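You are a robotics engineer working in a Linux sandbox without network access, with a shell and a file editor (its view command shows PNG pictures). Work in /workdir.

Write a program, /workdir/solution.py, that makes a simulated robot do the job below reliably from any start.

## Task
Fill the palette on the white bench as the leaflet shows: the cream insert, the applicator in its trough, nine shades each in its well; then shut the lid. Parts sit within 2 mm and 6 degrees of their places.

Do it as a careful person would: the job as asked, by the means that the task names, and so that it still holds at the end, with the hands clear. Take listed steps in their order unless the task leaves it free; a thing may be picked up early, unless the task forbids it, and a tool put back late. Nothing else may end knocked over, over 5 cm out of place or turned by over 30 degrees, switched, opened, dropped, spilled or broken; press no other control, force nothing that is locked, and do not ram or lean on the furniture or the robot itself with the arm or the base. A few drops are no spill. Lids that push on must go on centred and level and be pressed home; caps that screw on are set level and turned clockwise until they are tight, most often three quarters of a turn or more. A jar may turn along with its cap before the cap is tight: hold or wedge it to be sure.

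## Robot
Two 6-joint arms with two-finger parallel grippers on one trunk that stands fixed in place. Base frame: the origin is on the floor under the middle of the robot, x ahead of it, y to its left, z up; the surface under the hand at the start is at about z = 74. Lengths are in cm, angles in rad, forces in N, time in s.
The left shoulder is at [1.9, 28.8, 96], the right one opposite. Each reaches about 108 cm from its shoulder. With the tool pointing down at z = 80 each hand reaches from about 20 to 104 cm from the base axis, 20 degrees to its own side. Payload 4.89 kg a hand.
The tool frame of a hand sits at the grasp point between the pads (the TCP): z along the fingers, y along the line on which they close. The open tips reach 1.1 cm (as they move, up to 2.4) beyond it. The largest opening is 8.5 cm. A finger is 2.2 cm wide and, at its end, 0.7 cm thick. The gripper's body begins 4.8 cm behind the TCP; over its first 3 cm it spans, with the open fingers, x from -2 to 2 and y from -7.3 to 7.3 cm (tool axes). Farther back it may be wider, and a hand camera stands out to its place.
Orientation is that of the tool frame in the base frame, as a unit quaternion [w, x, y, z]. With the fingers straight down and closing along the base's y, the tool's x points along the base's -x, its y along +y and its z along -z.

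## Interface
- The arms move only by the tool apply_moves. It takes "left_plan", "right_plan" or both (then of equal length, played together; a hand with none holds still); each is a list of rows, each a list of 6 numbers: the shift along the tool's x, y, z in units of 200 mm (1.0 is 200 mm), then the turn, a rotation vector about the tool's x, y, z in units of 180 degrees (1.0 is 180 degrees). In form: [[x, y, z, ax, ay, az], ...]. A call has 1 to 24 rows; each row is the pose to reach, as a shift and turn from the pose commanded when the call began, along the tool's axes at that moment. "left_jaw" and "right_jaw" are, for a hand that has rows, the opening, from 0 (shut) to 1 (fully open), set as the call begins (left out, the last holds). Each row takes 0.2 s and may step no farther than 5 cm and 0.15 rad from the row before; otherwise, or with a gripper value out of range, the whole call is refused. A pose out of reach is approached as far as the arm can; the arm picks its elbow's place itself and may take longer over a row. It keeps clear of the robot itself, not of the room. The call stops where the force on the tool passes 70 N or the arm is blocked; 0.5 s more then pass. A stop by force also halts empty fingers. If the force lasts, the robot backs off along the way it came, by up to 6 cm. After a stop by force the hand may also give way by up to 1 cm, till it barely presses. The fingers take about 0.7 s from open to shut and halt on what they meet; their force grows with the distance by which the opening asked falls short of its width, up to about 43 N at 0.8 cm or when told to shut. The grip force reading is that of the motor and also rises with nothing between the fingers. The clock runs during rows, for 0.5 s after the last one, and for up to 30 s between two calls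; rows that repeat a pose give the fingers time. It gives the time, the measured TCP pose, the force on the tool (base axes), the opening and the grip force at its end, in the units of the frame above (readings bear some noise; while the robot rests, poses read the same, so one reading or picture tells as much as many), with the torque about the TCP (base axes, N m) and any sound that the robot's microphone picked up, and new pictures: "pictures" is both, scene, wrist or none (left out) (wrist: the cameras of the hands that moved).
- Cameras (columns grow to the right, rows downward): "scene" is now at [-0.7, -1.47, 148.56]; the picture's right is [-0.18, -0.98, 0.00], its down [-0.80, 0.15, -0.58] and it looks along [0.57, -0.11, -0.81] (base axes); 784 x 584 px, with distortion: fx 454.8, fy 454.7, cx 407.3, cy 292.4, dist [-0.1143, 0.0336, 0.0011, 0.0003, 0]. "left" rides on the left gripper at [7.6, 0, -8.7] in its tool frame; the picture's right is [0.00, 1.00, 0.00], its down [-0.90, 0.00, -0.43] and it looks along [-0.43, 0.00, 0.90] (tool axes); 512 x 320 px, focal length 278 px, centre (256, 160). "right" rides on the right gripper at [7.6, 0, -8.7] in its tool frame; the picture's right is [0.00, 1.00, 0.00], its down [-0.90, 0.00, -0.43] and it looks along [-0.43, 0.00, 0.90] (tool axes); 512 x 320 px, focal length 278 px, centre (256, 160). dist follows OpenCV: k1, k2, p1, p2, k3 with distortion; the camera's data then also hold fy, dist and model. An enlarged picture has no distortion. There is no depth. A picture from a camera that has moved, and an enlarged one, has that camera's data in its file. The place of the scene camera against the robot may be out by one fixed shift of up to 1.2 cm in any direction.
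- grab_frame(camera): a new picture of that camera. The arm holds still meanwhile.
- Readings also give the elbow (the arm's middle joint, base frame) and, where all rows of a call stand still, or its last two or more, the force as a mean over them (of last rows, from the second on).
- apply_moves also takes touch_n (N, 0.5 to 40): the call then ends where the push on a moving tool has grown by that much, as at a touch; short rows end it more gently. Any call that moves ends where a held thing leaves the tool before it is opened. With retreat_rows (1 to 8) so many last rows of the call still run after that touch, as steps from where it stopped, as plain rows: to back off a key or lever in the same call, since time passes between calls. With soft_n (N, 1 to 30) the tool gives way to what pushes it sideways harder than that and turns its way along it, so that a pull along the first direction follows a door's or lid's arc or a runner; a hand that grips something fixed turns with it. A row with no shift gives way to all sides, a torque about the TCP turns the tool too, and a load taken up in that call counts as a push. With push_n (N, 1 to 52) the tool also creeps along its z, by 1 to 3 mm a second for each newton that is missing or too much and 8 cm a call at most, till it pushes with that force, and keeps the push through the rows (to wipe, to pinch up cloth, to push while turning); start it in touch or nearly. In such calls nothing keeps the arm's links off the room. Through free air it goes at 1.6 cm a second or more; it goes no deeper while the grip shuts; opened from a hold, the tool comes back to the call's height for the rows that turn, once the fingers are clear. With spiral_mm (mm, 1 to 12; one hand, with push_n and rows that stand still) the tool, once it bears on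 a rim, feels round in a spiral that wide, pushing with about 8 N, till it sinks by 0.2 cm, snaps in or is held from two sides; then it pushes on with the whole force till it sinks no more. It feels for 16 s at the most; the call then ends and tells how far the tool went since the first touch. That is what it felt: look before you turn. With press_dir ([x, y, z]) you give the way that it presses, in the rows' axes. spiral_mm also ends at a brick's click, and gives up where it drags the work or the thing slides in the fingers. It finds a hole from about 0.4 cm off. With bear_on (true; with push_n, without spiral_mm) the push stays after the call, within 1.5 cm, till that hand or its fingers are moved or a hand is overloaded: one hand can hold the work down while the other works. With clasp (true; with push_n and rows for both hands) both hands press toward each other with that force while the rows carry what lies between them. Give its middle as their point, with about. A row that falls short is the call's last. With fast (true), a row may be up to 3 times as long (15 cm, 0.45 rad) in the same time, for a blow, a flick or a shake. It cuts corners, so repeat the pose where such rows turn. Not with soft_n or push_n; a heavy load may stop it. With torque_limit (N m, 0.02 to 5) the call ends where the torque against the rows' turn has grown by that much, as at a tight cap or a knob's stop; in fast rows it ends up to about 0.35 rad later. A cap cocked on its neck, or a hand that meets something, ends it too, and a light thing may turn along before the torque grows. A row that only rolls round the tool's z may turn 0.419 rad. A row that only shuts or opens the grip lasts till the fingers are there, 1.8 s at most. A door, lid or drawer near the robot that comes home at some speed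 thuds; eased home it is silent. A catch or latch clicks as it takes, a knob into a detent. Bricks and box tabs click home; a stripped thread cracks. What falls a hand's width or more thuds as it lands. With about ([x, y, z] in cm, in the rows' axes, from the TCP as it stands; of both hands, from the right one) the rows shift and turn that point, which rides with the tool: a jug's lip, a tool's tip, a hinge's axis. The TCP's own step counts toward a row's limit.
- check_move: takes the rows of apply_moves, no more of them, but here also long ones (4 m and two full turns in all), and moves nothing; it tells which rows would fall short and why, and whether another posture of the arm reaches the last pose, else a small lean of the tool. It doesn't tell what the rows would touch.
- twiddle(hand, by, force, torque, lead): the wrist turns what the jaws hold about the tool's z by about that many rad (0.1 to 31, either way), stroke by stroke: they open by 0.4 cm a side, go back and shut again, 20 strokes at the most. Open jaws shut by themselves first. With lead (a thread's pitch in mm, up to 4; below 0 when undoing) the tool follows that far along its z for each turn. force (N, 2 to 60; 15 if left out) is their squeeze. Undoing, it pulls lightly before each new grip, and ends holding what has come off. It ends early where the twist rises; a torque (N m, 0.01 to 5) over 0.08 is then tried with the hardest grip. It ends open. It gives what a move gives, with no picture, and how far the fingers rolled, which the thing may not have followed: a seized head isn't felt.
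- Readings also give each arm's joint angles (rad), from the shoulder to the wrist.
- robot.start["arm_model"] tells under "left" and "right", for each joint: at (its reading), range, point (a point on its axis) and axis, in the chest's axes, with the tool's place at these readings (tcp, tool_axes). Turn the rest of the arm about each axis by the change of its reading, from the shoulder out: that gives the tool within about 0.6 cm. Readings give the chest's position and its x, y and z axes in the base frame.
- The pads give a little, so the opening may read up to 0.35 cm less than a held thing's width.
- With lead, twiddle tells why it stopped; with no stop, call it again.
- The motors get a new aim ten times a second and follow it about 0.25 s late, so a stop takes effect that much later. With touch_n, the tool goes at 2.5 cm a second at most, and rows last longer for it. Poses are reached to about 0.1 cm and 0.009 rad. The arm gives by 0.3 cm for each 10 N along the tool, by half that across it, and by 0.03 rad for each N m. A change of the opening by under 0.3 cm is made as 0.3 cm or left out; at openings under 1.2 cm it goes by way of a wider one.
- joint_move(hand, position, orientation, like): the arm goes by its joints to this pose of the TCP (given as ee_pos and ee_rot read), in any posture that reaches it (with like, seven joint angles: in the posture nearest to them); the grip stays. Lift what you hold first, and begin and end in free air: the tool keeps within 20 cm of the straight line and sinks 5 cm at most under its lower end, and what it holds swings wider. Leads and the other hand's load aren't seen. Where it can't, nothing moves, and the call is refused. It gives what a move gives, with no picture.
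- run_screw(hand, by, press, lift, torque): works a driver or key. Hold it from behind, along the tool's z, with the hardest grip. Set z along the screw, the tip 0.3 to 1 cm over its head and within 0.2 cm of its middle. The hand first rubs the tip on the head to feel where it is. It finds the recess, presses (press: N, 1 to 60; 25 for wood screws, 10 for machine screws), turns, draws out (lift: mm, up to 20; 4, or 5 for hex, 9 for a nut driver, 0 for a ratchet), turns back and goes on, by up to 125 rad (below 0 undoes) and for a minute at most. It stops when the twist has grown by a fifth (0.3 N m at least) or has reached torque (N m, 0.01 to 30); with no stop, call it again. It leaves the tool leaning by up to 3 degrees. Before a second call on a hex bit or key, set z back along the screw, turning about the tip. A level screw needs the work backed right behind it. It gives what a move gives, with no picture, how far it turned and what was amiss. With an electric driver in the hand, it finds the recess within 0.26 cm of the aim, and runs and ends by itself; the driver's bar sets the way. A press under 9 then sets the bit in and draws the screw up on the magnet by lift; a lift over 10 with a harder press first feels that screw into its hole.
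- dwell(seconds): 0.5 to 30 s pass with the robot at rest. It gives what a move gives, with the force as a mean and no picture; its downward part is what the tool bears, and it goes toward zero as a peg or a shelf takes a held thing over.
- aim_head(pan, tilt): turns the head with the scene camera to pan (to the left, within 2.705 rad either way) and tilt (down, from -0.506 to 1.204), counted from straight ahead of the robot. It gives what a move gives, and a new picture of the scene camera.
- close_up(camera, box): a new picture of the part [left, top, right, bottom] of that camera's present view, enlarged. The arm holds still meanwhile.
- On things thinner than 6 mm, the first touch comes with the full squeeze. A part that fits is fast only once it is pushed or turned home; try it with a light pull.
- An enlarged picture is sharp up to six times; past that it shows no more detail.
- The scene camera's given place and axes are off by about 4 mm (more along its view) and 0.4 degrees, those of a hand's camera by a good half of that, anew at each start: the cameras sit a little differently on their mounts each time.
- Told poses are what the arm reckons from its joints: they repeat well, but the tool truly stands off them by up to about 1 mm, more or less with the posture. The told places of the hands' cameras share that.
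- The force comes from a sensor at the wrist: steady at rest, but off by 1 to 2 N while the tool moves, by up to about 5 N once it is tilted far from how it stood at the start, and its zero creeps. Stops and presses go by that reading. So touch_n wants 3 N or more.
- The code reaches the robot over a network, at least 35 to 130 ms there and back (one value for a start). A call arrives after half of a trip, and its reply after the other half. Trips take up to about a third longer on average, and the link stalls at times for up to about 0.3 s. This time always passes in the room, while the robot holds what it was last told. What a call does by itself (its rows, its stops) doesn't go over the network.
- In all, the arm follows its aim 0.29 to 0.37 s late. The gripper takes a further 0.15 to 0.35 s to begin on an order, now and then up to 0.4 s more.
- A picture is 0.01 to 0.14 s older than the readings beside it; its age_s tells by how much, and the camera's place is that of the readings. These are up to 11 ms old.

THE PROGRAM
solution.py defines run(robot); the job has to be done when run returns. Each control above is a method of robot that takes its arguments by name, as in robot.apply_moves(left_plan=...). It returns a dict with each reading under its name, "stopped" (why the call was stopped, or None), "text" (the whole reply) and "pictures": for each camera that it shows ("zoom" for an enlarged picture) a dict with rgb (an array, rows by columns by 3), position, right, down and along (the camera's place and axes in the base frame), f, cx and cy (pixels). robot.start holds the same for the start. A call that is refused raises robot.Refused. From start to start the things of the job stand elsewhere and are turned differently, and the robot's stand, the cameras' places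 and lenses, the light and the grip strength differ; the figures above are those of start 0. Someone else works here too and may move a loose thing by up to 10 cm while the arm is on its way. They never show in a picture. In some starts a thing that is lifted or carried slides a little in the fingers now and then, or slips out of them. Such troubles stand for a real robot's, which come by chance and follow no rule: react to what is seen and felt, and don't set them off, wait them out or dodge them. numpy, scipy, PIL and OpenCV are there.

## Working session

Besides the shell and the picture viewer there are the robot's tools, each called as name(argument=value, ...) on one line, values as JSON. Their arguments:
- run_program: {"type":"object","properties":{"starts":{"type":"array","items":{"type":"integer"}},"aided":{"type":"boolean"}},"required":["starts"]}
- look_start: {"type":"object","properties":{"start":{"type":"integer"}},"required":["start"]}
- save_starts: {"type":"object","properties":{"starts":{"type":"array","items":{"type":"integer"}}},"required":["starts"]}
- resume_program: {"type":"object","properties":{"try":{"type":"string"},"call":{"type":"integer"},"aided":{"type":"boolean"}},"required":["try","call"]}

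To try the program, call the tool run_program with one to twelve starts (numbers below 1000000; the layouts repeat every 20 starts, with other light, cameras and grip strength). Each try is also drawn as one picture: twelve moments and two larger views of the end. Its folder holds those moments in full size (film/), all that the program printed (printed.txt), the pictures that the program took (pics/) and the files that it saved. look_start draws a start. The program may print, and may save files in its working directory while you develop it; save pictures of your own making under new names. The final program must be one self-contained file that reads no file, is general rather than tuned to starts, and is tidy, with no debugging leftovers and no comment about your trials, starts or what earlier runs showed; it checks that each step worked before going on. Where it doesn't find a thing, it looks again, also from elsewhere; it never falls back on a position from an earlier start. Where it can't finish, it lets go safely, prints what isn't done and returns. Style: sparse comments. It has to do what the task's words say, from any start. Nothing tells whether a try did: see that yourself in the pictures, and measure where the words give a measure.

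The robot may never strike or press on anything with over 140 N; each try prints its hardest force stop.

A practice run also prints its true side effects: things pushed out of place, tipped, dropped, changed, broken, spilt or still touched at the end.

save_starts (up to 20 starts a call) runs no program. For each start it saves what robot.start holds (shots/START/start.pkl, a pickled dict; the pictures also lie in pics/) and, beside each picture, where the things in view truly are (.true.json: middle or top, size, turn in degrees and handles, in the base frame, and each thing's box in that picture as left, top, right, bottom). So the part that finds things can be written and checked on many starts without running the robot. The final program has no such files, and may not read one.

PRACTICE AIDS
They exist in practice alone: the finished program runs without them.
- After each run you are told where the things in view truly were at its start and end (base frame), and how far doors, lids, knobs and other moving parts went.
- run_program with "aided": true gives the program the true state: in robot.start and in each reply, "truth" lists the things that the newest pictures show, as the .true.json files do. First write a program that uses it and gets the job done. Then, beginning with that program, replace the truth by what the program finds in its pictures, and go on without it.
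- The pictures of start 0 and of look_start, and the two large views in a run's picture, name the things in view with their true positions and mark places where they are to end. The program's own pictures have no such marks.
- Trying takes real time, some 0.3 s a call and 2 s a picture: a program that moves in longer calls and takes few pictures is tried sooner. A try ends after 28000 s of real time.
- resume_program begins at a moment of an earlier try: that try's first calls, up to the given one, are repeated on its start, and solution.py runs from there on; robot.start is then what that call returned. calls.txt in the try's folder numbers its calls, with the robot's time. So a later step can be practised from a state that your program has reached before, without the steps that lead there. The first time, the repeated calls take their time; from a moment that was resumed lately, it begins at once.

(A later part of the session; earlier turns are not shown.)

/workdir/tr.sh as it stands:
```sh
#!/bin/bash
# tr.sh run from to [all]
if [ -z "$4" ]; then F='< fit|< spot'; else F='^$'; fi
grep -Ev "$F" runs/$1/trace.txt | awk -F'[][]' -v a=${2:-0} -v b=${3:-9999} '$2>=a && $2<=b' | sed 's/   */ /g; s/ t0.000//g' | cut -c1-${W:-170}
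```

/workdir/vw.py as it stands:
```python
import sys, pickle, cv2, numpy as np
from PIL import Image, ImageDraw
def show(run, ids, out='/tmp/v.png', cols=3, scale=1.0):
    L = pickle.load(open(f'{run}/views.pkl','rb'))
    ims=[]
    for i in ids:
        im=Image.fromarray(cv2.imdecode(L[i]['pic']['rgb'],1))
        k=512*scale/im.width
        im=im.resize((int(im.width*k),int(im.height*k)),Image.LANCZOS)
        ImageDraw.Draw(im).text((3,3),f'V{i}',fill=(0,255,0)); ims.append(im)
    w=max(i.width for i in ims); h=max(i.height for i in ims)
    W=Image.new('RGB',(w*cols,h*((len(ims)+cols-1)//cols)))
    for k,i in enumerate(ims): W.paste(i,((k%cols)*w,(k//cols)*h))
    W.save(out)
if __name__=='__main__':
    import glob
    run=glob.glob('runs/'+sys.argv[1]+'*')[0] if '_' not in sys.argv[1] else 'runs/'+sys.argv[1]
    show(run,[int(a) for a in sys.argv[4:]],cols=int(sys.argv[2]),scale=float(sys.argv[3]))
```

run_program(starts=[8,11,12,13,14], aided=true)

```text
start 8: the program ran to its end; ended at 820 s after 463 calls; force stops 0; side effects: none; picture: runs/016_start8/film.png
truly, at the start (base frame, cm): papaya palette middle [67.5, 3.2, 74.6], turned -116.0 degrees; nine well insert middle [73.6, -25.1, 75.4], turned -90.0 degrees; square ivory matte pan middle [55.1, 38.5, 75.5], turned -96.0 degrees; round peach metallic pan middle [64.2, -25.1, 75.5], turned -90.0 degrees; square lemon shimmer pan middle [58.2, -18.4, 75.5], turned -90.0 degrees; square pink metallic pan middle [59.7, 24.3, 75.5], turned -96.0 degrees; round coral red matte pan middle [54.4, 31.7, 75.5], turned -96.0 degrees; square marigold satin pan middle [58.2, -32.0, 75.5], turned -90.0 degrees; square lilac matte pan middle [61.1, 37.8, 75.5], turned -96.0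 degrees; round berry glitter pan middle [64.2, -18.3, 75.5], turned -90.0 degrees; round cocoa satin pan middle [53.7, 24.9, 75.5], turned -96.0 degrees; sponge applicator middle [70.0, 30.1, 75.6], turned 174.0 degrees; round cobalt metallic pan middle [58.2, -25.2, 75.5], turned -90.0 degrees; left eyeshadow tray middle [64.0, 30.7, 74.8], turned -96.0 degrees; square fern shimmer pan middle [60.4, 31.1, 75.5], turned -96.0 degrees; square lagoon matte pan middle [64.2, -31.9, 75.5], turned -90.0 degrees
truly, at the end (base frame, cm): papaya palette middle [67.5, 3.4, 74.6], turned -116.0 degrees; nine well insert middle [68.4, 2.9, 74.9], turned -26.0 degrees; square ivory matte pan middle [72.9, 4.6, 74.9], turned -116.0 degrees; round peach metallic pan middle [71.5, 1.5, 74.9], turned -116.0 degrees; square lemon shimmer pan middle [70.0, -1.6, 74.9], turned -116.0 degrees; square pink metallic pan middle [70.0, 6.0, 74.9], turned -116.0 degrees; round coral red matte pan middle [68.4, 3.0, 74.9], turned -117.0 degrees; square marigold satin pan middle [67.0, -0.1, 74.9], turned -116.0 degrees; square lilac matte pan middle [66.8, 7.5, 74.9], turned -116.0 degrees; round berry glitter pan middle [65.4, 4.5, 74.9], turned -116.0 degrees; round cocoa satin pan middle [63.8, 1.4, 74.9], turned -116.0 degrees; sponge applicator middle [62.3, 5.9, 74.7], turned 154.0 degrees; square fern shimmer pan middle [60.4, 31.1, 75.5], turned -96.0 degrees; square lagoon matte pan middle [64.2, -31.9, 75.5], turned -90.0 degrees; left eyeshadow tray middle [64.0, 30.7, 74.8], turned -96.0 degrees; round cobalt metallic pan middle [58.2, -25.2, 75.5], turned -90.0 degrees
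truly, parts that move: papaya palette lid turns from 0 (shut) to 140 (open) degrees: 140 at the start, -0 to 140 on the way, -0 at the end

start 11: the program ran to its end; ended at 406 s after 228 calls; force stops 1, the hardest at 119 N; side effects: none; picture: runs/016_start11/film.png
truly, at the start (base frame, cm): papaya palette middle [67.8, -15.3, 74.6], turned 143.0 degrees; nine well insert middle [67.4, -42.2, 75.4], turned -91.0 degrees; square ivory matte pan middle [53.5, 26.1, 75.5], turned -98.0 degrees; round peach metallic pan middle [58.0, -42.0, 75.5], turned -91.0 degrees; square lemon shimmer pan middle [52.2, -35.0, 75.5], turned -91.0 degrees; square pink metallic pan middle [57.6, 11.8, 75.5], turned -98.0 degrees; round coral red matte pan middle [52.6, 19.4, 75.5], turned -98.0 degrees; square marigold satin pan middle [51.9, -48.6, 75.5], turned -91.0 degrees; square lilac matte pan middle [59.4, 25.3, 75.5], turned -98.0 degrees; round berry glitter pan middle [58.2, -35.2, 75.5], turned -91.0 degrees; round cocoa satin pan middle [51.7, 12.6, 75.5], turned -98.0 degrees; sponge applicator middle [68.1, 17.3, 75.6], turned 172.0 degrees; round cobalt metallic pan middle [52.0, -41.8, 75.5], turned -91.0 degrees; papaya palette lid middle [60.0, -25.6, 79.7], turned to 140.0 degrees (shut 0.0, open 140.0); square fern shimmer pan middle [58.5, 18.6, 75.5], turned -98.0 degrees; square lagoon matte pan middle [57.9, -48.7, 75.5], turned -91.0 degrees
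truly, at the end (base frame, cm): papaya palette middle [68.0, -15.1, 74.6], turned 143.0 degrees; nine well insert middle [67.3, -15.8, 74.9], turned 143.0 degrees; square ivory matte pan middle [68.0, -20.5, 74.9], turned -127.0 degrees; round peach metallic pan middle [66.2, -24.0, 76.1], turned -108.0 degrees; square lemon shimmer pan middle [52.2, -35.0, 75.5], turned -91.0 degrees; square marigold satin pan middle [51.9, -48.6, 75.5], turned -91.0 degrees; round berry glitter pan middle [58.2, -35.2, 75.5], turned -91.0 degrees; sponge applicator middle [71.4, -10.6, 74.7], turned 53.0 degrees; papaya palette lid middle [60.1, -25.4, 79.7], turned to 140.0 degrees (shut 0.0, open 140.0); right eyeshadow tray middle [61.6, -42.0, 74.6], turned -91.0 degrees; round cobalt metallic pan middle [52.0, -41.8, 75.5], turned -91.0 degrees; square lagoon matte pan middle [57.9, -48.7, 75.5], turned -91.0 degrees; leaflet middle [90.9, -22.2, 87.3], turned -88.0 degrees
truly, parts that move: papaya palette lid turns from 0 (shut) to 140 (open) degrees: 140 at the start, 140 to 140 on the way, 140 at the end
Stopped: the peach can't be brought to its place. Not done: peach, lemon, pink, coral, marigold, lilac, berry, cocoa, lid.

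start 12: the program ran to its end; ended at 172 s after 84 calls; force stops 0; side effects: none; picture: runs/016_start12/film.png
truly, at the start (base frame, cm): papaya palette middle [46.1, -6.2, 74.6], turned 85.0 degrees; nine well insert middle [51.8, -38.7, 75.4], turned -90.0 degrees; square ivory matte pan middle [33.8, 24.1, 75.5], turned -74.0 degrees; round peach metallic pan middle [42.4, -38.6, 75.5], turned -90.0 degrees; square lemon shimmer pan middle [36.4, -31.8, 75.5], turned -90.0 degrees; square pink metallic pan middle [43.3, 12.7, 75.5], turned -74.0 degrees; round coral red matte pan middle [35.7, 17.6, 75.5], turned -74.0 degrees; square marigold satin pan middle [36.4, -45.4, 75.5], turned -90.0 degrees; square lilac matte pan middle [39.5, 25.8, 75.5], turned -74.0 degrees; round berry glitter pan middle [42.4, -31.8, 75.5], turned -90.0 degrees; round cocoa satin pan middle [37.5, 11.0, 75.5], turned -74.0 degrees; sponge applicator middle [50.7, 21.9, 75.6], turned -164.0 degrees; square lagoon matte pan middle [42.4, -45.4, 75.5], turned -90.0 degrees; right eyeshadow tray middle [46.0, -38.6, 74.6], turned -90.0 degrees; round cobalt metallic pan middle [36.4, -38.6, 75.5], turned -90.0 degrees; leaflet middle [78.3, -1.7, 87.3], turned -87.0 degrees
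truly, at the end (base frame, cm): papaya palette middle [46.1, -6.2, 74.6], turned 85.0 degrees; nine well insert middle [55.1, -44.9, 75.4], turned 180.0 degrees; square ivory matte pan middle [33.8, 24.1, 75.5], turned -74.0 degrees; round peach metallic pan middle [42.4, -38.6, 75.5], turned -90.0 degrees; square lemon shimmer pan middle [36.4, -31.8, 75.5], turned -90.0 degrees; square pink metallic pan middle [43.3, 12.7, 75.5], turned -74.0 degrees; round coral red matte pan middle [35.7, 17.6, 75.5], turned -74.0 degrees; square marigold satin pan middle [36.4, -45.4, 75.5], turned -90.0 degrees; square lilac matte pan middle [39.5, 25.8, 75.5], turned -74.0 degrees; round berry glitter pan middle [42.4, -31.8, 75.5], turned -90.0 degrees; round cocoa satin pan middle [37.5, 11.0, 75.5], turned -74.0 degrees; sponge applicator middle [50.7, 21.9, 75.6], turned -164.0 degrees; square lagoon matte pan middle [42.4, -45.4, 75.5], turned -90.0 degrees; right eyeshadow tray middle [46.0, -38.6, 74.6], turned -90.0 degrees; round cobalt metallic pan middle [36.4, -38.6, 75.5], turned -90.0 degrees
truly, parts that move: papaya palette lid turns from 0 (shut) to 140 (open) degrees: 140 at the start, 140 to 140 on the way, 140 at the end
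Stopped: the palette can't be measured. Not done: insert, applicator, ivory, peach, lemon, pink, coral, marigold, lilac, berry, cocoa, lid.

start 13: the program ran to its end; ended at 861 s after 474 calls; force stops 0; side effects: none; picture: runs/016_start13/film.png
truly, at the start (base frame, cm): papaya palette middle [44.2, 3.3, 74.6], turned 17.0 degrees; nine well insert middle [56.4, -23.6, 75.4], turned -77.0 degrees; square ivory matte pan middle [39.4, 37.9, 75.5], turned -78.0 degrees; round peach metallic pan middle [47.3, -25.7, 75.5], turned -77.0 degrees; square lemon shimmer pan middle [39.9, -20.4, 75.5], turned -77.0 degrees; square pink metallic pan middle [48.1, 25.9, 75.5], turned -78.0 degrees; round coral red matte pan middle [40.8, 31.3, 75.5], turned -78.0 degrees; square marigold satin pan middle [42.9, -33.6, 75.5], turned -77.0 degrees; square lilac matte pan middle [45.3, 39.2, 75.5], turned -78.0 degrees; round berry glitter pan middle [45.8, -19.0, 75.5], turned -77.0 degrees; round cocoa satin pan middle [42.2, 24.6, 75.5], turned -78.0 degrees; sponge applicator middle [56.1, 34.6, 75.6], turned -168.0 degrees; square lagoon matte pan middle [48.8, -32.3, 75.5], turned -77.0 degrees; right eyeshadow tray middle [50.8, -24.9, 74.6], turned -77.0 degrees; round cobalt metallic pan middle [41.4, -27.0, 75.5], turned -77.0 degrees; left eyeshadow tray middle [50.2, 33.3, 74.8], turned -78.0 degrees
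truly, at the end (base frame, cm): papaya palette middle [44.6, 2.1, 74.6], turned 17.0 degrees; nine well insert middle [44.3, 3.1, 74.9], turned 16.0 degrees; square ivory matte pan middle [40.1, 5.4, 74.9], turned -73.0 degrees; round peach metallic pan middle [43.4, 6.3, 74.9], turned -60.0 degrees; square lemon shimmer pan middle [46.6, 7.3, 74.9], turned -73.0 degrees; square pink metallic pan middle [41.0, 2.2, 74.9], turned 17.0 degrees; round coral red matte pan middle [44.3, 3.0, 74.9], turned -60.0 degrees; square marigold satin pan middle [47.6, 4.1, 74.9], turned -74.0 degrees; square lilac matte pan middle [42.1, -1.0, 74.9], turned -74.0 degrees; round berry glitter pan middle [45.3, -0.1, 74.9], turned -55.0 degrees; round cocoa satin pan middle [48.5, 0.8, 74.9], turned 17.0 degrees; sponge applicator middle [46.3, -3.4, 74.7], turned -74.0 degrees; square lagoon matte pan middle [48.8, -32.3, 75.5], turned -77.0 degrees; square fern shimmer pan middle [46.7, 32.5, 75.5], turned -78.0 degrees; left eyeshadow tray middle [50.3, 33.3, 74.8], turned -78.0 degrees; round cobalt metallic pan middle [41.4, -27.0, 75.5], turned -77.0 degrees
truly, parts that move: papaya palette lid turns from 0 (shut) to 140 (open) degrees: 140 at the start, -0 to 140 on the way, -0 at the end

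start 14: the program ran to its end; ended at 1500 s after 785 calls; force stops 0; side effects: none; picture: runs/016_start14/film.png
truly, at the start (base frame, cm): papaya palette middle [38.5, -11.6, 74.6], turned -160.0 degrees; nine well insert middle [51.6, -39.6, 75.4], turned -93.0 degrees; square ivory matte pan middle [39.0, 24.7, 75.5], turned -91.0 degrees; round peach metallic pan middle [42.2, -39.2, 75.5], turned -93.0 degrees; square lemon shimmer pan middle [36.5, -32.1, 75.5], turned -93.0 degrees; square pink metallic pan middle [44.8, 11.0, 75.5], turned -91.0 degrees; round coral red matte pan middle [38.9, 17.9, 75.5], turned -91.0 degrees; square marigold satin pan middle [35.9, -45.7, 75.5], turned -93.0 degrees; square lilac matte pan middle [45.0, 24.6, 75.5], turned -91.0 degrees; round berry glitter pan middle [42.5, -32.4, 75.5], turned -93.0 degrees; round cocoa satin pan middle [38.8, 11.1, 75.5], turned -91.0 degrees; sponge applicator middle [54.6, 17.6, 75.6], turned 179.0 degrees; leaflet middle [76.7, -17.0, 87.3], turned -83.0 degrees; papaya palette lid middle [42.9, -23.8, 79.7], turned to 140.0 degrees (shut 0.0, open 140.0); left eyeshadow tray middle [48.5, 17.7, 74.8], turned -91.0 degrees; square fern shimmer pan middle [44.9, 17.8, 75.5], turned -91.0 degrees
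truly, at the end (base frame, cm): papaya palette middle [46.1, -6.0, 74.6], turned 178.0 degrees; nine well insert middle [46.1, -7.1, 74.9], turned 178.0 degrees; square ivory matte pan middle [49.4, -10.7, 74.9], turned -92.0 degrees; round peach metallic pan middle [45.9, -10.4, 74.9], turned -90.0 degrees; square lemon shimmer pan middle [42.7, -10.5, 74.9], turned -92.0 degrees; square pink metallic pan middle [49.5, -7.2, 74.9], turned -92.0 degrees; round coral red matte pan middle [46.0, -7.0, 74.9], turned -91.0 degrees; square marigold satin pan middle [42.7, -7.0, 74.9], turned -91.0 degrees; square lilac matte pan middle [49.5, -3.8, 74.9], turned -92.0 degrees; round berry glitter pan middle [46.1, -3.7, 74.9], turned -89.0 degrees; round cocoa satin pan middle [42.8, -3.5, 74.9], turned -89.0 degrees; sponge applicator middle [46.2, -0.5, 74.7], turned 89.0 degrees; square lagoon matte pan middle [41.9, -46.0, 75.5], turned -93.0 degrees; right eyeshadow tray middle [45.8, -39.4, 74.6], turned -93.0 degrees; round cobalt metallic pan middle [36.2, -38.9, 75.5], turned -93.0 degrees; papaya palette lid middle [45.7, -18.9, 79.7], turned to 140.0 degrees (shut 0.0, open 140.0)
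truly, parts that move: papaya palette lid turns from 0 (shut) to 140 (open) degrees: 140 at the start, 140 to 140 on the way, 140 at the end
Stopped: the applicator can't be picked up. Not done: applicator, lid.
```

```bash
cd /workdir && python3 sm.py 016; ./tr.sh 016_start11 140 230 | head -90
```

```text
016_start8 l inse:g+ appl:g+ ivor:g+ peac:g+ lemo:g+ pink:g+ cora:g+ mari:g+ lila:g+ berr:g+ coco:gfff+ OVER:++++-+++-++++ LID:{heard: click@450}+
016_start11 l inse:g+ appl:g+ ivor:gf-Pf-Pff+ peac:{left hand out of reach, approached as @204}g{right hand out of reach, approached as@215}{right hand out of reach, approached as@216}{right hand out of reach, approached as@217}{right hand out of reach, approached as@218}{right hand out of reach, approached as@219}{right hand out of reach, approached as@220}{right hand out of reach, approached as@221}{right hand out of reach, approached as@222}{right hand out of reach, approached as@223}{right hand out of reach, approached as@224}{right hand out of reach, approached as@225}{right hand out of reach, approached as@226}{right hand out of reach, approached as@227}{stopped in row 4 (left hand): the forc@228}
016_start12 l inse:gfSSSS
016_start13 ll inse:g+ appl:g+ ivor:g+ peac:g+ lemo:g+ pink:Dg+ cora:g+ mari:g+ lila:gf+ berr:g+ coco:g+ OVER:++++-+++++++ LID:{heard: click@461}+
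016_start14 l{left hand out of reach, approached as @9}{left hand out of reach, approached as @13}l inse:tg+ appl:g+ ivor:gff-P+ peac:g+ lemo:g(z-0.18@278)+ pink:g+ cora:g+ mari:g+ lila:g+ berr:g+ coco:g+ OVER:+--R-R-R-R-R-++-+++-++++ appl:G!G!G!G!G!G!G!G!G!G!G!G!
[141] < find_place left V43 ivory -> <67.73 -20.78 75.02 y142.4>
[143] < find_place left V44 ivory -> <67.67 -20.86 75.02 y142.3>
[145] < find_place left V45 ivory -> None
[145] < measure ivory (V43 V44) (<67.73 -20.85 75.02 y142.7>) (0.20 0.20 0.30 0.10 0.10 0.05) 0.20 0.01 -> (<67.82 -21.15 74.19 y145.8 t0.278> 0.78)
[145] < check left ivory (V43 V44) -> <67.82 -21.15 74.19 y145.8 t0.278>
[145] < is_seated left ivory <67.82 -21.15 74.19 y145.8 t0.278> -> False
[145] > shove_home left ivory <67.82 -21.15 74.19 y145.8 t0.278> <67.73 -20.85 75.02 y142.7>
[154] settle 7 [-0.019 0.001 0.025 0. 0. 0.006]
[155] < feel_to left <67.80 -21.12 77.51 y52.5> 0.10 -> False
[161] < creep_to left <67.29 -20.75 77.51 y52.7> -> None
[165] < creep_to left <67.58 -20.97 77.58 y52.7> -> None
[166] jaw 2.20 -> 2.16 0.10 lift 0.00 <67.55 -21.00 77.57 y52.3>
[167] jaw 2.75 -> 2.75 0.10 lift 0.00 <67.55 -21.00 77.57 y52.3>
[168] jaw 3.34 -> 3.37 0.00 lift -0.20 <67.55 -21.00 77.57 y52.3>
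[168] < shove_home -> None
[172] < find_place left V46 ivory -> None
[174] < find_place left V47 ivory -> <67.71 -20.80 75.02 y142.3>
[176] < find_place left V48 ivory -> <67.90 -20.52 75.02 y142.5>
[176] < measure ivory (V47 V48) (<67.73 -20.85 75.02 y142.7>) (0.20 0.20 0.30 0.10 0.10 0.05) 0.20 0.01 -> (<67.71 -20.72 75.22 y141.9 t0.073> 0.88)
[176] < check left ivory (V47 V48) -> <67.71 -20.72 75.22 y141.9 t0.073>
[176] < is_seated left ivory <67.71 -20.72 75.22 y141.9 t0.073> -> False
[176] > shove_home left ivory <67.71 -20.72 75.22 y141.9 t0.073> <67.73 -20.85 75.02 y142.7>
[182] settle 4 [-0.017 -0.011 0.005 -0.002 -0.004 -0.001]
[183] < feel_to left <67.68 -20.68 77.52 y52.7 t0.002> 0.10 -> False
[187] < creep_to left <68.00 -20.94 77.52 y52.7> -> None
[187] < shove_home -> None
[191] < find_place left V49 ivory -> None
[193] < find_place left V50 ivory -> <67.92 -20.55 75.02 y142.4>
[195] < find_place left V51 ivory -> None
[197] < measure_palette left -> V52
[199] < find_place left V53 ivory -> <67.93 -20.52 75.02 y142.5>
[201] < find_place left V54 ivory -> <67.94 -20.54 75.02 y142.3>
[203] < find_place left V55 ivory -> <67.94 -20.50 75.02 y142.4>
[203] < measure ivory (V53 V54 V55) (<67.84 -20.58 75.02 y142.2>) (0.20 0.20 0.30 0.10 0.10 0.05) 0.20 0.01 -> (<67.86 -20.56 74.95 y143.0 t0.099> 0.88)
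[203] < check left ivory (V53 V54 V55) -> <67.86 -20.56 74.95 y143.0 t0.099>
[203] < is_seated left ivory <67.86 -20.56 74.95 y143.0 t0.099> -> True
[203] < fill -> None
[203] > fill peach False
[204] !! left hand out of reach, approached as far as the arm can: row 3 (row 3: joint 3 at its end (1 is at the shoulder); short by 3.7 cm and 0.0 rad)
[204] > locate right peach 0.00 False
[206] < locate -> (V56)
[209] < measure peach (V56 V57) (<57.99 -41.85 75.72 y0.0>) -> (<57.99 -41.85 75.69 y-0.0 t0.002> 1.00)
[209] < on_perch right peach V57 <57.99 -41.85 75.69 y-0.0 t0.002> -> <58.05 -41.86 75.58 y-0.0>
[211] < feel_to right <58.05 -41.96 77.27 y-0.0> -> False
[212] jaw 2.20 -> 2.57 19.30 lift 0.20 <58.05 -41.99 77.30 y-0.1 t0.006>
[212] < grip right peach <58.05 -41.86 75.58 y-0.0> <58.05 -41.96 77.27 y-0.0> 0.27 -> <-0.00 0.10 -1.72 y0.0 t0.006>
[213] < route right <65.10 -18.58 78.92 y-37.8> arr -> (<58.03 -41.99 89.70 y-0.1 t0.005> <65.10 -18.58 89.70 y-37.8> <65.10 -18.58 78.92 y-37.8>)
[215] !! right hand out of reach, approached as far as the arm can: row 5 (row 5: the arm would meet the other arm; short by 1.0 cm and 0.035 rad)
[216] !! right hand out of reach, approached as far as the arm can: row 2 (row 2: the arm would meet the other arm; short by 0.6 cm and 0.0 rad)
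[216] < route right <65.10 -18.58 78.92 y-37.8> arr -> (<65.10 -18.58 78.92 y-37.8>)
[217] !! right hand out of reach, approached as far as the arm can: row 1 (row 1: the arm would meet the other arm; short by 2.6 cm and 0.052 rad)
[218] !! right hand out of reach, approached as far as the arm can: row 1 (row 1: the arm would meet the other arm; short by 0.6 cm and 0.0 rad)
[218] < route right <65.10 -18.58 78.92 y-37.8> arr -> (<65.10 -18.58 78.92 y-37.8>)
[219] !! right hand out of reach, approached as far as the arm can: row 1 (row 1: the arm would meet the other arm; short by 2.6 cm and 0.052 rad)
[220] !! right hand out of reach, approached as far as the arm can: row 1 (row 1: the arm would meet the other arm; short by 0.6 cm and 0.0 rad)
[220] < route right <65.10 -18.58 78.92 y-37.8> arr -> (<65.10 -18.58 78.92 y-37.8>)
[221] !! right hand out of reach, approached as far as the arm can: row 1 (row 1: the arm would meet the other arm; short by 2.6 cm and 0.052 rad)
[222] !! right hand out of reach, approached as far as the arm can: row 1 (row 1: the arm would meet the other arm; short by 0.6 cm and 0.0 rad)
[222] < route right <65.10 -18.58 78.92 y-37.8> arr -> (<65.10 -18.58 78.92 y-37.8>)
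[223] !! right hand out of reach, approached as far as the arm can: row 1 (row 1: the arm would meet the other arm; short by 2.6 cm and 0.052 rad)
[224] !! right hand out of reach, approached as far as the arm can: row 1 (row 1: the arm would meet the other arm; short by 0.6 cm and 0.0 rad)
[224] < route right <65.10 -18.58 78.92 y-37.8> arr -> (<65.10 -18.58 78.92 y-37.8>)
[225] !! right hand out of reach, approached as far as the arm can: row 1 (row 1: the arm would meet the other arm; short by 2.6 cm and 0.052 rad)
[226] !! right hand out of reach, approached as far as the arm can: row 2 (row 2: the arm would meet the other arm; short by 0.4 cm and 0.0 rad)
[226] < feel_to right <61.62 -29.91 76.39 y-19.6 t0.041> 0.20 -> False
[227] !! right hand out of reach, approached as far as the arm can: row 1 (row 1: the arm can't take that pose from this posture; short by 0.0 cm and 0.052 rad
[227] jaw 3.57 -> 3.52 0.10 lift -1.00 <61.61 -29.92 89.34 y-20.1 t0.064>
[228] !! stopped in row 4 (left hand): the force on the tool passed its limit at 119 N (the readings are from after the right hand out of reach, approached as far as the 
```

```bash
cd /workdir && ./tr.sh 016_start12 0 90 all | grep -v 'spot.*None' | tail -50
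```

```text
[28] < spot palette V9 [45.965 -6.14 75.145] 2 -> (0.43 <45.11 -5.85 75.14 y84.0>)
[28] < spot palette V10 [45.965 -6.14 75.145] 2 -> (0.79 <45.97 -6.43 75.14 y84.0>)
[28] < spot palette V11 [45.965 -6.14 75.145] 2 -> (0.69 <45.68 -6.14 75.14 y84.0>)
[28] < spot palette V12 [45.965 -6.14 75.145] 2 -> (0.59 <45.97 -5.57 75.14 y84.0>)
[28] < fit (V9) <45.11 -5.85 75.14 y84.0> (0.30 0.30 0.40 0.01 0.01 0.03) 0.40 -> (<45.09 -6.06 74.75 y85.4 t0.005> 0.88)
[28] < fit (V10) <45.97 -6.43 75.14 y84.0> (0.30 0.30 0.40 0.01 0.01 0.03) 0.40 -> (<45.99 -6.23 74.65 y85.4 t0.006> 1.00)
[28] < fit (V11) <45.68 -6.14 75.14 y84.0> (0.30 0.30 0.40 0.01 0.01 0.03) 0.40 -> (<45.93 -6.15 74.72 y85.3 t0.004> 0.98)
[28] < fit (V12) <45.97 -5.57 75.14 y84.0> (0.30 0.30 0.40 0.01 0.01 0.03) 0.40 -> (<46.06 -6.06 74.62 y85.3 t0.005> 1.00)
[28] < calibrate ((V9 <45.11 -5.85 75.14 y84.0>) (V10 <45.97 -6.43 75.14 y84.0>) (V11 <45.68 -6.14 75.14 y84.0>) (V12 <45.97 -5.57 75.14 y84.0>)) <45.97 -6.14 75.14 y85.4
[28] < prepare -> None
[28] > locate right insert -1.57 False
[30] < spot insert V13 [ 51.833 -38.667 75.4 ] 2.80 () -> (0.97 <51.83 -38.67 75.40 y0.0>)
[30] < fit (V13) <51.83 -38.67 75.40 y0.0> (0.30 0.30 1.00 0.01 0.01 0.10) -> (<51.80 -38.62 75.58 y-0.2 t0.010> 1.00)
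[30] < locate -> (V13)
[34] < fit (V13 V14) <51.80 -38.62 75.58 y-0.2 t0.010> (0.30 0.30 0.60 0.20 0.20 0.10) 0.30 0.03 -> (<51.78 -38.70 75.61 y-0.2 t0.006> 1.00)
[34] < measure insert (V13 V14) (<51.80 -38.62 75.58 y-0.2 t0.010>) -> (<51.78 -38.70 75.61 y-0.2 t0.006> 1.00)
[34] < fit (V14) <51.78 -38.70 75.61 y-0.2 t0.006> (0.15 0.15 0.01 0.00 0.00 0.01) 0.15 -> (<51.76 -38.78 75.61 y-0.2 t0.007> 1.00)
[34] < fit (V14) <51.78 -38.66 75.55 y-0.2> (0.15 0.15 0.01 0.00 0.00 0.01) 0.15 -> (<51.76 -38.77 75.57 y-0.2 t0.002> 0.95)
[34] < on_perch right insert V14 <51.78 -38.70 75.61 y-0.2 t0.006> -> <51.76 -38.77 75.57 y-0.2 t0.002>
[36] < feel_to right <51.76 -38.77 77.14 y89.8> -> False
[37] jaw 3.65 -> 4.05 17.40 lift 1.20 <51.76 -38.82 77.10 y89.5 t0.004>
[37] < grip right insert <51.76 -38.77 75.57 y-0.2 t0.002> <51.76 -38.77 77.14 y89.8> 0.27 -> <0.05 0.00 -1.53 y-0.0 t0.004>
[38] < route right <44.93 -6.06 78.77 y-4.6> arr -> (<44.93 -6.06 78.77 y-4.6>)
[41] < fit (V15) <44.96 -6.05 76.48 y-4.4> (0.06 0.06 0.01 0.00 0.01 0.02) 0.20 -> (<44.96 -6.06 76.47 y-4.5 t0.009> 0.95)
[41] < in_hand right V15 insert <0.05 0.00 -1.53 y-0.0 t0.004> -> <0.05 -0.01 -1.54 y-0.2 t0.011>
[41] TRUE held insert [ 0.193 -0.041 -1.46 ] tilt 0 est <0.05 -0.01 -1.54 y-0.2 t0.011>
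[42] < fit (V16) <46.03 -6.15 75.14 y85.4> (0.15 0.15 0.01 0.00 0.00 0.01) -> (<45.97 -6.15 75.16 y85.4 t0.001> 0.00)
[42] < find_place right V16 insert -> None
[46] > search palette
[46] > survey (palette)
[51] < spot palette V20 [57. 0. 75.4] 27 () -> (0.94 <45.29 -6.29 75.40 y84.0>)
[51] < survey -> True
[51] < search -> None
[53] > search palette
[53] > survey (palette)
[58] < spot palette V25 [57. 0. 75.4] 27 () -> (0.94 <45.29 -6.29 75.40 y84.0>)
[58] < survey -> True
[58] < search -> None
[60] > search palette
[60] > survey (palette)
[65] < spot palette V30 [57. 0. 75.4] 27 () -> (0.94 <45.29 -6.29 75.40 y84.0>)
[65] < survey -> True
[65] < search -> None
[67] > search palette
[67] > survey (palette)
[72] < spot palette V35 [57. 0. 75.4] 27 () -> (0.94 <45.29 -6.29 75.40 y84.0>)
[72] < survey -> True
[72] < search -> None
[80] < feel_to right <54.96 -44.97 76.22 y-0.1 t0.003> 0.20 -> True
[81] jaw 5.05 -> 5.05 0.10 lift 0.10 <54.92 -44.90 77.13 y-0.1>
```

```bash
cd /workdir && python3 vw.py 016_start12 3 1.0 15 16 17 18 22 23 && cp /tmp/v.png /tmp/a.png; python3 vw.py 016_start11 3 1.0 41 42 43 44 45 46 47 48 53 && cp /tmp/v.png /tmp/b.png; ./tr.sh 016_start11 120 145 all | grep -v spot
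```

```text
[121] < fit (V38 V39) <53.39 26.19 75.67 y82.2 t0.001> (0.30 0.30 0.60 0.20 0.20 0.10) 0.30 0.03 -> (<53.37 26.15 75.75 y82.3 t0.073> 0.84)
[121] < measure ivory (V38 V39) (<53.39 26.19 75.67 y82.2 t0.001>) -> (<53.37 26.15 75.75 y82.3 t0.073> 0.84)
[121] < fit (V39) <53.37 26.15 75.75 y82.3 t0.073> (0.15 0.15 0.01 0.00 0.00 0.01) 0.15 -> (<53.36 26.11 75.75 y82.0 t0.073> 1.00)
[121] < fit (V39) <53.47 26.14 75.60 y82.3> (0.15 0.15 0.01 0.00 0.00 0.01) 0.15 -> (<53.47 26.08 75.60 y82.3> 0.69)
[121] < on_perch left ivory V39 <53.37 26.15 75.75 y82.3 t0.073> -> <53.47 26.08 75.60 y82.3>
[123] < feel_to left <53.48 26.11 77.29 y-7.7> -> False
[124] jaw 2.20 -> 2.57 19.50 lift 0.50 <53.50 26.10 77.30 y-7.6 t0.008>
[124] < grip left ivory <53.47 26.08 75.60 y82.3> <53.48 26.11 77.29 y-7.7> 0.27 -> <-0.02 -0.04 -1.70 y0.0 t0.008>
[125] < route left <67.77 -20.84 78.94 y-37.3> arr -> (<67.77 -20.84 78.94 y-37.3>)
[127] < fit (V40) <67.53 -20.88 77.07 y-37.6 t0.014> (0.06 0.06 0.01 0.00 0.01 0.02) 0.20 -> (<67.55 -20.90 77.07 y-38.0 t0.028> 0.94)
[127] < in_hand left V40 ivory <-0.02 -0.04 -1.70 y0.0 t0.008> -> <0.01 -0.04 -1.70 y-0.4 t0.028>
[127] TRUE held ivory [ 0.045 -0.015 -1.695] tilt 1 est <0.01 -0.04 -1.70 y-0.4 t0.028>
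[127] < fit (V40) <67.08 -16.09 74.97 y142.7> (0.15 0.15 0.01 0.00 0.00 0.01) -> (<67.30 -15.87 74.97 y142.9> 1.00)
[127] < find_place left V40 ivory -> <67.96 -20.63 75.02 y142.9>
[131] < feel_to left <67.95 -20.62 77.62 y-36.8 t0.003> 0.15 -> False
[134] settle 3 [ 0.006 0.001 -0.01 0.003 -0.001 0.002]
[135] < fit (V42) <67.95 -20.63 75.93 y-37.2 t0.026> (0.06 0.06 0.01 0.00 0.01 0.02) 0.20 -> (<67.94 -20.63 75.93 y-37.5 t0.040> 0.75)
[135] < in_hand left V42 ivory <0.01 -0.04 -1.70 y-0.4 t0.028> -> <0.00 -0.04 -1.70 y-0.6 t0.041>
[135] TRUE held ivory [ 0.092 -0.066 -1.655] tilt 0 est <0.00 -0.04 -1.70 y-0.6 t0.041>
[135] < fit (V42) <67.08 -16.09 74.97 y142.7> (0.15 0.15 0.01 0.00 0.00 0.01) -> (<67.29 -15.86 74.97 y142.8> 1.00)
[135] < find_place left V42 ivory -> <67.94 -20.62 75.02 y142.8>
[136] jaw 2.75 -> 2.75 0.00 lift 0.40 <67.97 -20.59 77.63 y-36.8 t0.003>
[137] jaw 3.25 -> 3.28 0.10 lift 0.10 <67.97 -20.59 77.64 y-36.4 t0.003>
[137] < put_in left ivory <-0.02 -0.04 -1.70 y0.0 t0.008> -> None
[141] < fit (V43) <67.08 -16.09 74.97 y142.7> (0.15 0.15 0.01 0.00 0.00 0.01) -> (<67.12 -16.01 74.97 y142.4> 0.65)
[141] < find_place left V43 ivory -> <67.73 -20.78 75.02 y142.4>
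[143] < fit (V44) <67.08 -16.09 74.97 y142.7> (0.15 0.15 0.01 0.00 0.00 0.01) -> (<67.06 -16.09 74.97 y142.3> 0.63)
[143] < find_place left V44 ivory -> <67.67 -20.86 75.02 y142.3>
[145] < fit (V45) <67.08 -16.09 74.97 y142.7> (0.15 0.15 0.01 0.00 0.00 0.01) -> (<66.85 -16.33 74.97 y142.3> 0.85)
[145] < find_place left V45 ivory -> None
[145] < fit (V43 V44) <67.73 -20.85 75.02 y142.7> (0.20 0.20 0.30 0.10 0.10 0.05) 0.20 0.01 -> (<67.82 -21.15 74.19 y145.8 t0.278> 0.78)
[145] < measure ivory (V43 V44) (<67.73 -20.85 75.02 y142.7>) (0.20 0.20 0.30 0.10 0.10 0.05) 0.20 0.01 -> (<67.82 -21.15 74.19 y145.8 t0.278> 0.78)
[145] < check left ivory (V43 V44) -> <67.82 -21.15 74.19 y145.8 t0.278>
[145] < is_seated left ivory <67.82 -21.15 74.19 y145.8 t0.278> -> False
[145] > shove_home left ivory <67.82 -21.15 74.19 y145.8 t0.278> <67.73 -20.85 75.02 y142.7>
```

View /tmp/a.png

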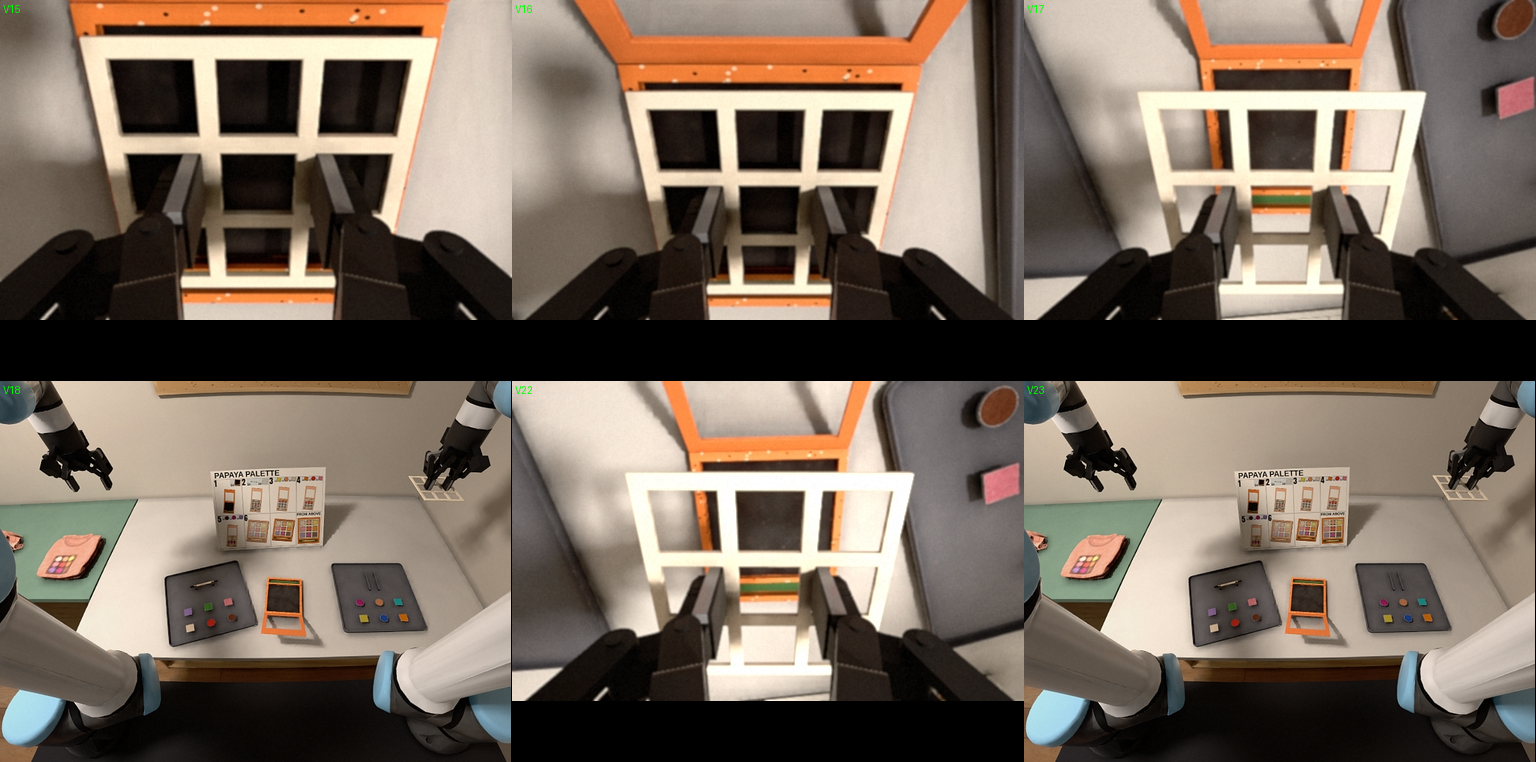

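View /tmp/b.png

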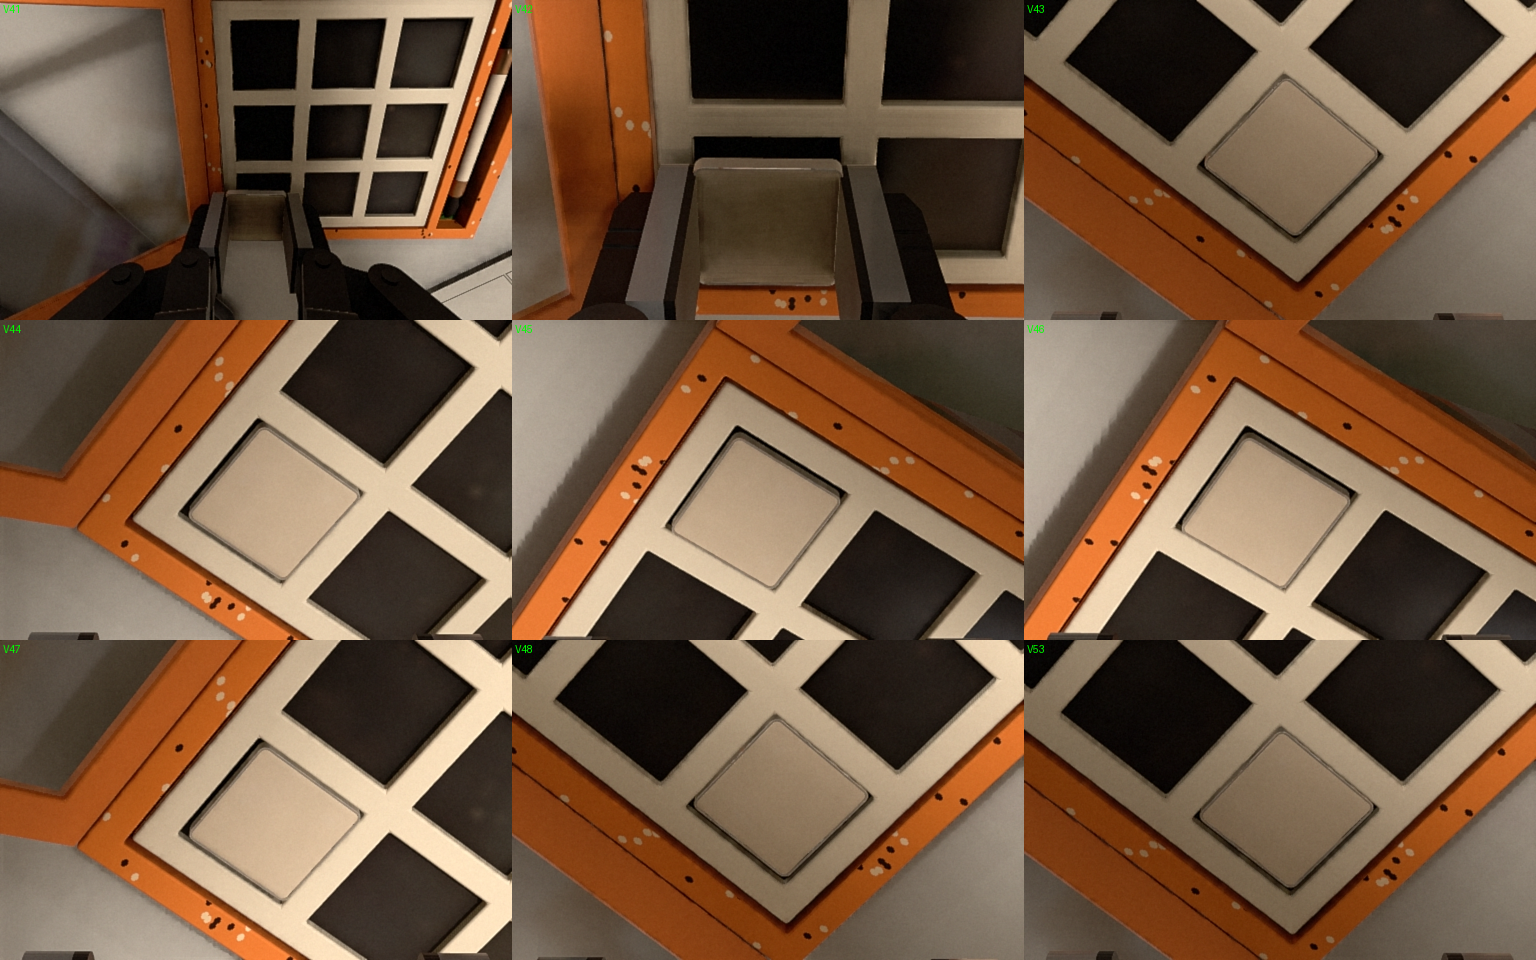

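```bash
cd /workdir && ./tr.sh 016_start14 0 20 | head -30; grep -n 'go_over' runs/016_start14/trace.txt; ./tr.sh 016_start14 490 570 | grep -v find_place | head -70; grep 'applicator' runs/016_start14/trace.txt | grep is_seated | head -3
```

```text
[2] > survey (palette insert applicator ivory peach lemon pink coral marigold lilac berry cocoa)
[8] > lies_there berry <83.20 -4.50 75.40 y0.0>
[9] !! left hand out of reach, approached as far as the arm can: row 14 (row 14: joint 3 at its end (1 is at the shoulder); short by 0.5 cm and 0.0 rad)
[13] !! left hand out of reach, approached as far as the arm can: row 2 (row 2: joint 3 at its end (1 is at the shoulder); short by 1.1 cm and 0.0 rad)
[14] < lies_there -> False
[14] > lies_there berry <41.50 -33.10 75.40 y0.0>
632:[542] > go_over 
840:[627] < go_over -> None
[491] settle 7 [-0.04 -0.019 0.016 -0. -0.002 -0.005]
[492] < in_hand right V121 berry <0.05 0.08 -1.63 y0.0 t0.003> -> <0.08 0.08 -1.63 y0.0 t0.004>
[492] TRUE held berry [ 0.013 -0.02 -1.685] tilt 0 est <0.08 0.08 -1.63 y0.0 t0.004>
[499] settle 7 [-0.013 0.048 -0.014 -0. -0.002 0.003]
[500] < in_hand right V122 berry <0.08 0.08 -1.63 y0.0 t0.004> -> <0.06 0.08 -1.63 y0.0 t0.005>
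[500] TRUE held berry [-0.046 0.031 -1.615] tilt 0 est <0.06 0.08 -1.63 y0.0 t0.005>
[501] jaw 2.75 -> 2.76 0.00 lift 1.00 <46.13 -3.73 77.69 y1.0 t0.008>
[502] jaw 3.25 -> 3.24 0.10 lift 0.80 <46.13 -3.73 77.69 y1.0 t0.008>
[502] < put_in right berry <0.03 0.08 -1.64 y-0.0> -> None
[510] < measure berry (V123 V124 V125) (<45.92 -3.69 75.07 y-178.8>) (0.20 0.20 0.30 0.10 0.10 0.05) 0.20 0.01 -> (<45.87 -3.72 75.12 y-178.8 t0.010> 1.00)
[510] < check right berry (V123 V124 V125) -> <45.87 -3.72 75.12 y-178.8 t0.010>
[510] < is_seated right berry <45.87 -3.72 75.12 y-178.8 t0.010> -> True
[510] < fill -> None
[510] > fill cocoa False
[511] > locate left cocoa 0.00 False
[513] < locate -> (V126)
[516] < measure cocoa (V126 V127) (<38.84 11.09 75.52 y0.0>) -> (<38.79 11.08 75.67 y-0.0 t0.011> 1.00)
[516] < on_perch left cocoa V127 <38.79 11.08 75.67 y-0.0 t0.011> -> <38.80 11.07 75.62 y-0.0>
[518] < feel_to left <38.80 11.13 77.31 y-0.0> -> False
[519] jaw 2.20 -> 2.56 19.00 lift 0.20 <38.79 11.10 77.29 y0.1 t0.006>
[519] < grip left cocoa <38.80 11.07 75.62 y-0.0> <38.80 11.13 77.31 y-0.0> 0.27 -> <0.01 -0.06 -1.67 y0.0 t0.006>
[520] < route left <42.50 -3.70 78.97 y1.2> arr -> (<42.50 -3.70 78.97 y1.2>)
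[522] < in_hand left V128 cocoa <0.01 -0.06 -1.67 y0.0 t0.006> -> <0.02 -0.06 -1.67 y0.0 t0.006>
[522] TRUE held cocoa [ 0.051 -0.098 -1.595] tilt 0 est <0.02 -0.06 -1.67 y0.0 t0.006>
[526] < feel_to left <42.75 -3.56 77.65 y1.1 t0.001> 0.15 -> False
[531] settle 5 [ 0.02 0. -0.004 0.004 -0.006 0.001]
[532] < in_hand left V130 cocoa <0.02 -0.06 -1.67 y0.0 t0.006> -> <0.02 -0.06 -1.66 y0.0 t0.008>
[532] TRUE held cocoa [ 0.009 -0.043 -1.675] tilt 0 est <0.02 -0.06 -1.66 y0.0 t0.008>
[533] jaw 2.75 -> 2.76 0.00 lift -0.10 <42.70 -3.55 77.65 y1.1 t0.007>
[534] jaw 3.25 -> 3.24 0.10 lift -0.30 <42.70 -3.55 77.65 y1.1 t0.007>
[534] < put_in left cocoa <0.01 -0.06 -1.67 y0.0 t0.006> -> None
[542] < measure cocoa (V131 V132 V133) (<42.52 -3.76 75.04 y-178.8>) (0.20 0.20 0.30 0.10 0.10 0.05) 0.20 0.01 -> (<42.46 -3.70 75.08 y-178.9 t0.007> 1.00)
[542] < check left cocoa (V131 V132 V133) -> <42.46 -3.70 75.08 y-178.9 t0.007>
[542] < is_seated left cocoa <42.46 -3.70 75.08 y-178.9 t0.007> -> True
[542] < fill -> None
[542] > go_over 
[549] < measure insert (V134 V135 V136) (<45.99 -7.09 75.02 y-178.8>) (0.20 0.20 0.30 0.10 0.10 0.05) 0.20 0.01 -> (<46.00 -7.11 75.07 y-179.0 t0.001> 1.00)
[549] < check right insert (V134 V135 V136) -> <46.00 -7.11 75.07 y-179.0 t0.001>
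[549] < is_seated right insert <46.00 -7.11 75.07 y-179.0 t0.001> -> True
[549] < measure applicator (V134 V135 V136) (<45.85 -0.29 74.70 y-178.8>) (0.20 0.20 0.30 0.10 0.10 0.05) 0.20 0.01 -> (<45.74 -0.34 74.71 y-173.3 t0.119> 0.53)
[549] < measure applicator (V134 V135 V136) (<45.72 -0.54 74.90 y4.0> <45.72 -0.66 74.90 y0.0>) (0.30 0.30 0.60 0.20 0.20 0.10) 0.30 0.01 -> (<45.75 -0.53 74.95 y1.5 t0.0
[549] < check right applicator (V134 V135 V136) -> <45.78 -0.54 74.73 y1.6>
[549] < is_seated right applicator <45.78 -0.54 74.73 y1.6> -> False
[555] < measure applicator (V137 V138 V139) (<45.85 -0.29 74.70 y-178.8>) (0.20 0.20 0.30 0.10 0.10 0.05) 0.20 0.01 -> (<45.79 -0.23 74.27 y-179.0 t0.010> 0.54)
[555] < measure applicator (V137 V138 V139) (<45.85 -0.66 74.90 y0.0> <45.72 -0.54 74.90 y4.0> <45.72 -0.41 74.90 y0.0>) (0.30 0.30 0.60 0.20 0.20 0.10) 0.30 0.01 -> (<45
[555] < check right applicator (V137 V138 V139) -> <45.78 -0.54 74.74 y1.4>
[555] < is_seated right applicator <45.78 -0.54 74.74 y1.4> -> False
[555] > roll_home right <45.78 -0.54 74.74 y1.4> <45.85 -0.29 74.70 y-178.8>
[558] < feel_to right <45.75 1.48 77.11 y1.1> 0.06 -> True
[559] < roll_home -> None
[567] < measure applicator (V140 V141 V142) (<45.85 -0.29 74.70 y-178.8>) (0.20 0.20 0.30 0.10 0.10 0.05) 0.20 0.01 -> (<45.89 -0.19 74.18 y-178.7> 0.68)
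[567] < measure applicator (V140 V141 V142) (<45.72 -0.66 74.90 y0.0> <45.72 -0.54 74.90 y4.0> <45.72 -0.41 74.90 y0.0>) (0.30 0.30 0.60 0.20 0.20 0.10) 0.30 0.01 -> (<45
[567] < check right applicator (V140 V141 V142) -> <45.78 -0.55 74.74 y1.3>
[567] < is_seated right applicator <45.78 -0.55 74.74 y1.3> -> False
[567] > roll_home right <45.78 -0.55 74.74 y1.3> <45.85 -0.29 74.70 y-178.8>
[570] < feel_to right <45.75 1.53 77.11 y1.1 t0.001> 0.06 -> True
[152]  < is_seated  left applicator <45.90 -0.59 74.71 y-179.6 t0.000> -> True
[549]  < is_seated  right applicator <45.78 -0.54 74.73 y1.6 t0.000> -> False
[555]  < is_seated  right applicator <45.78 -0.54 74.74 y1.4 t0.000> -> False
```

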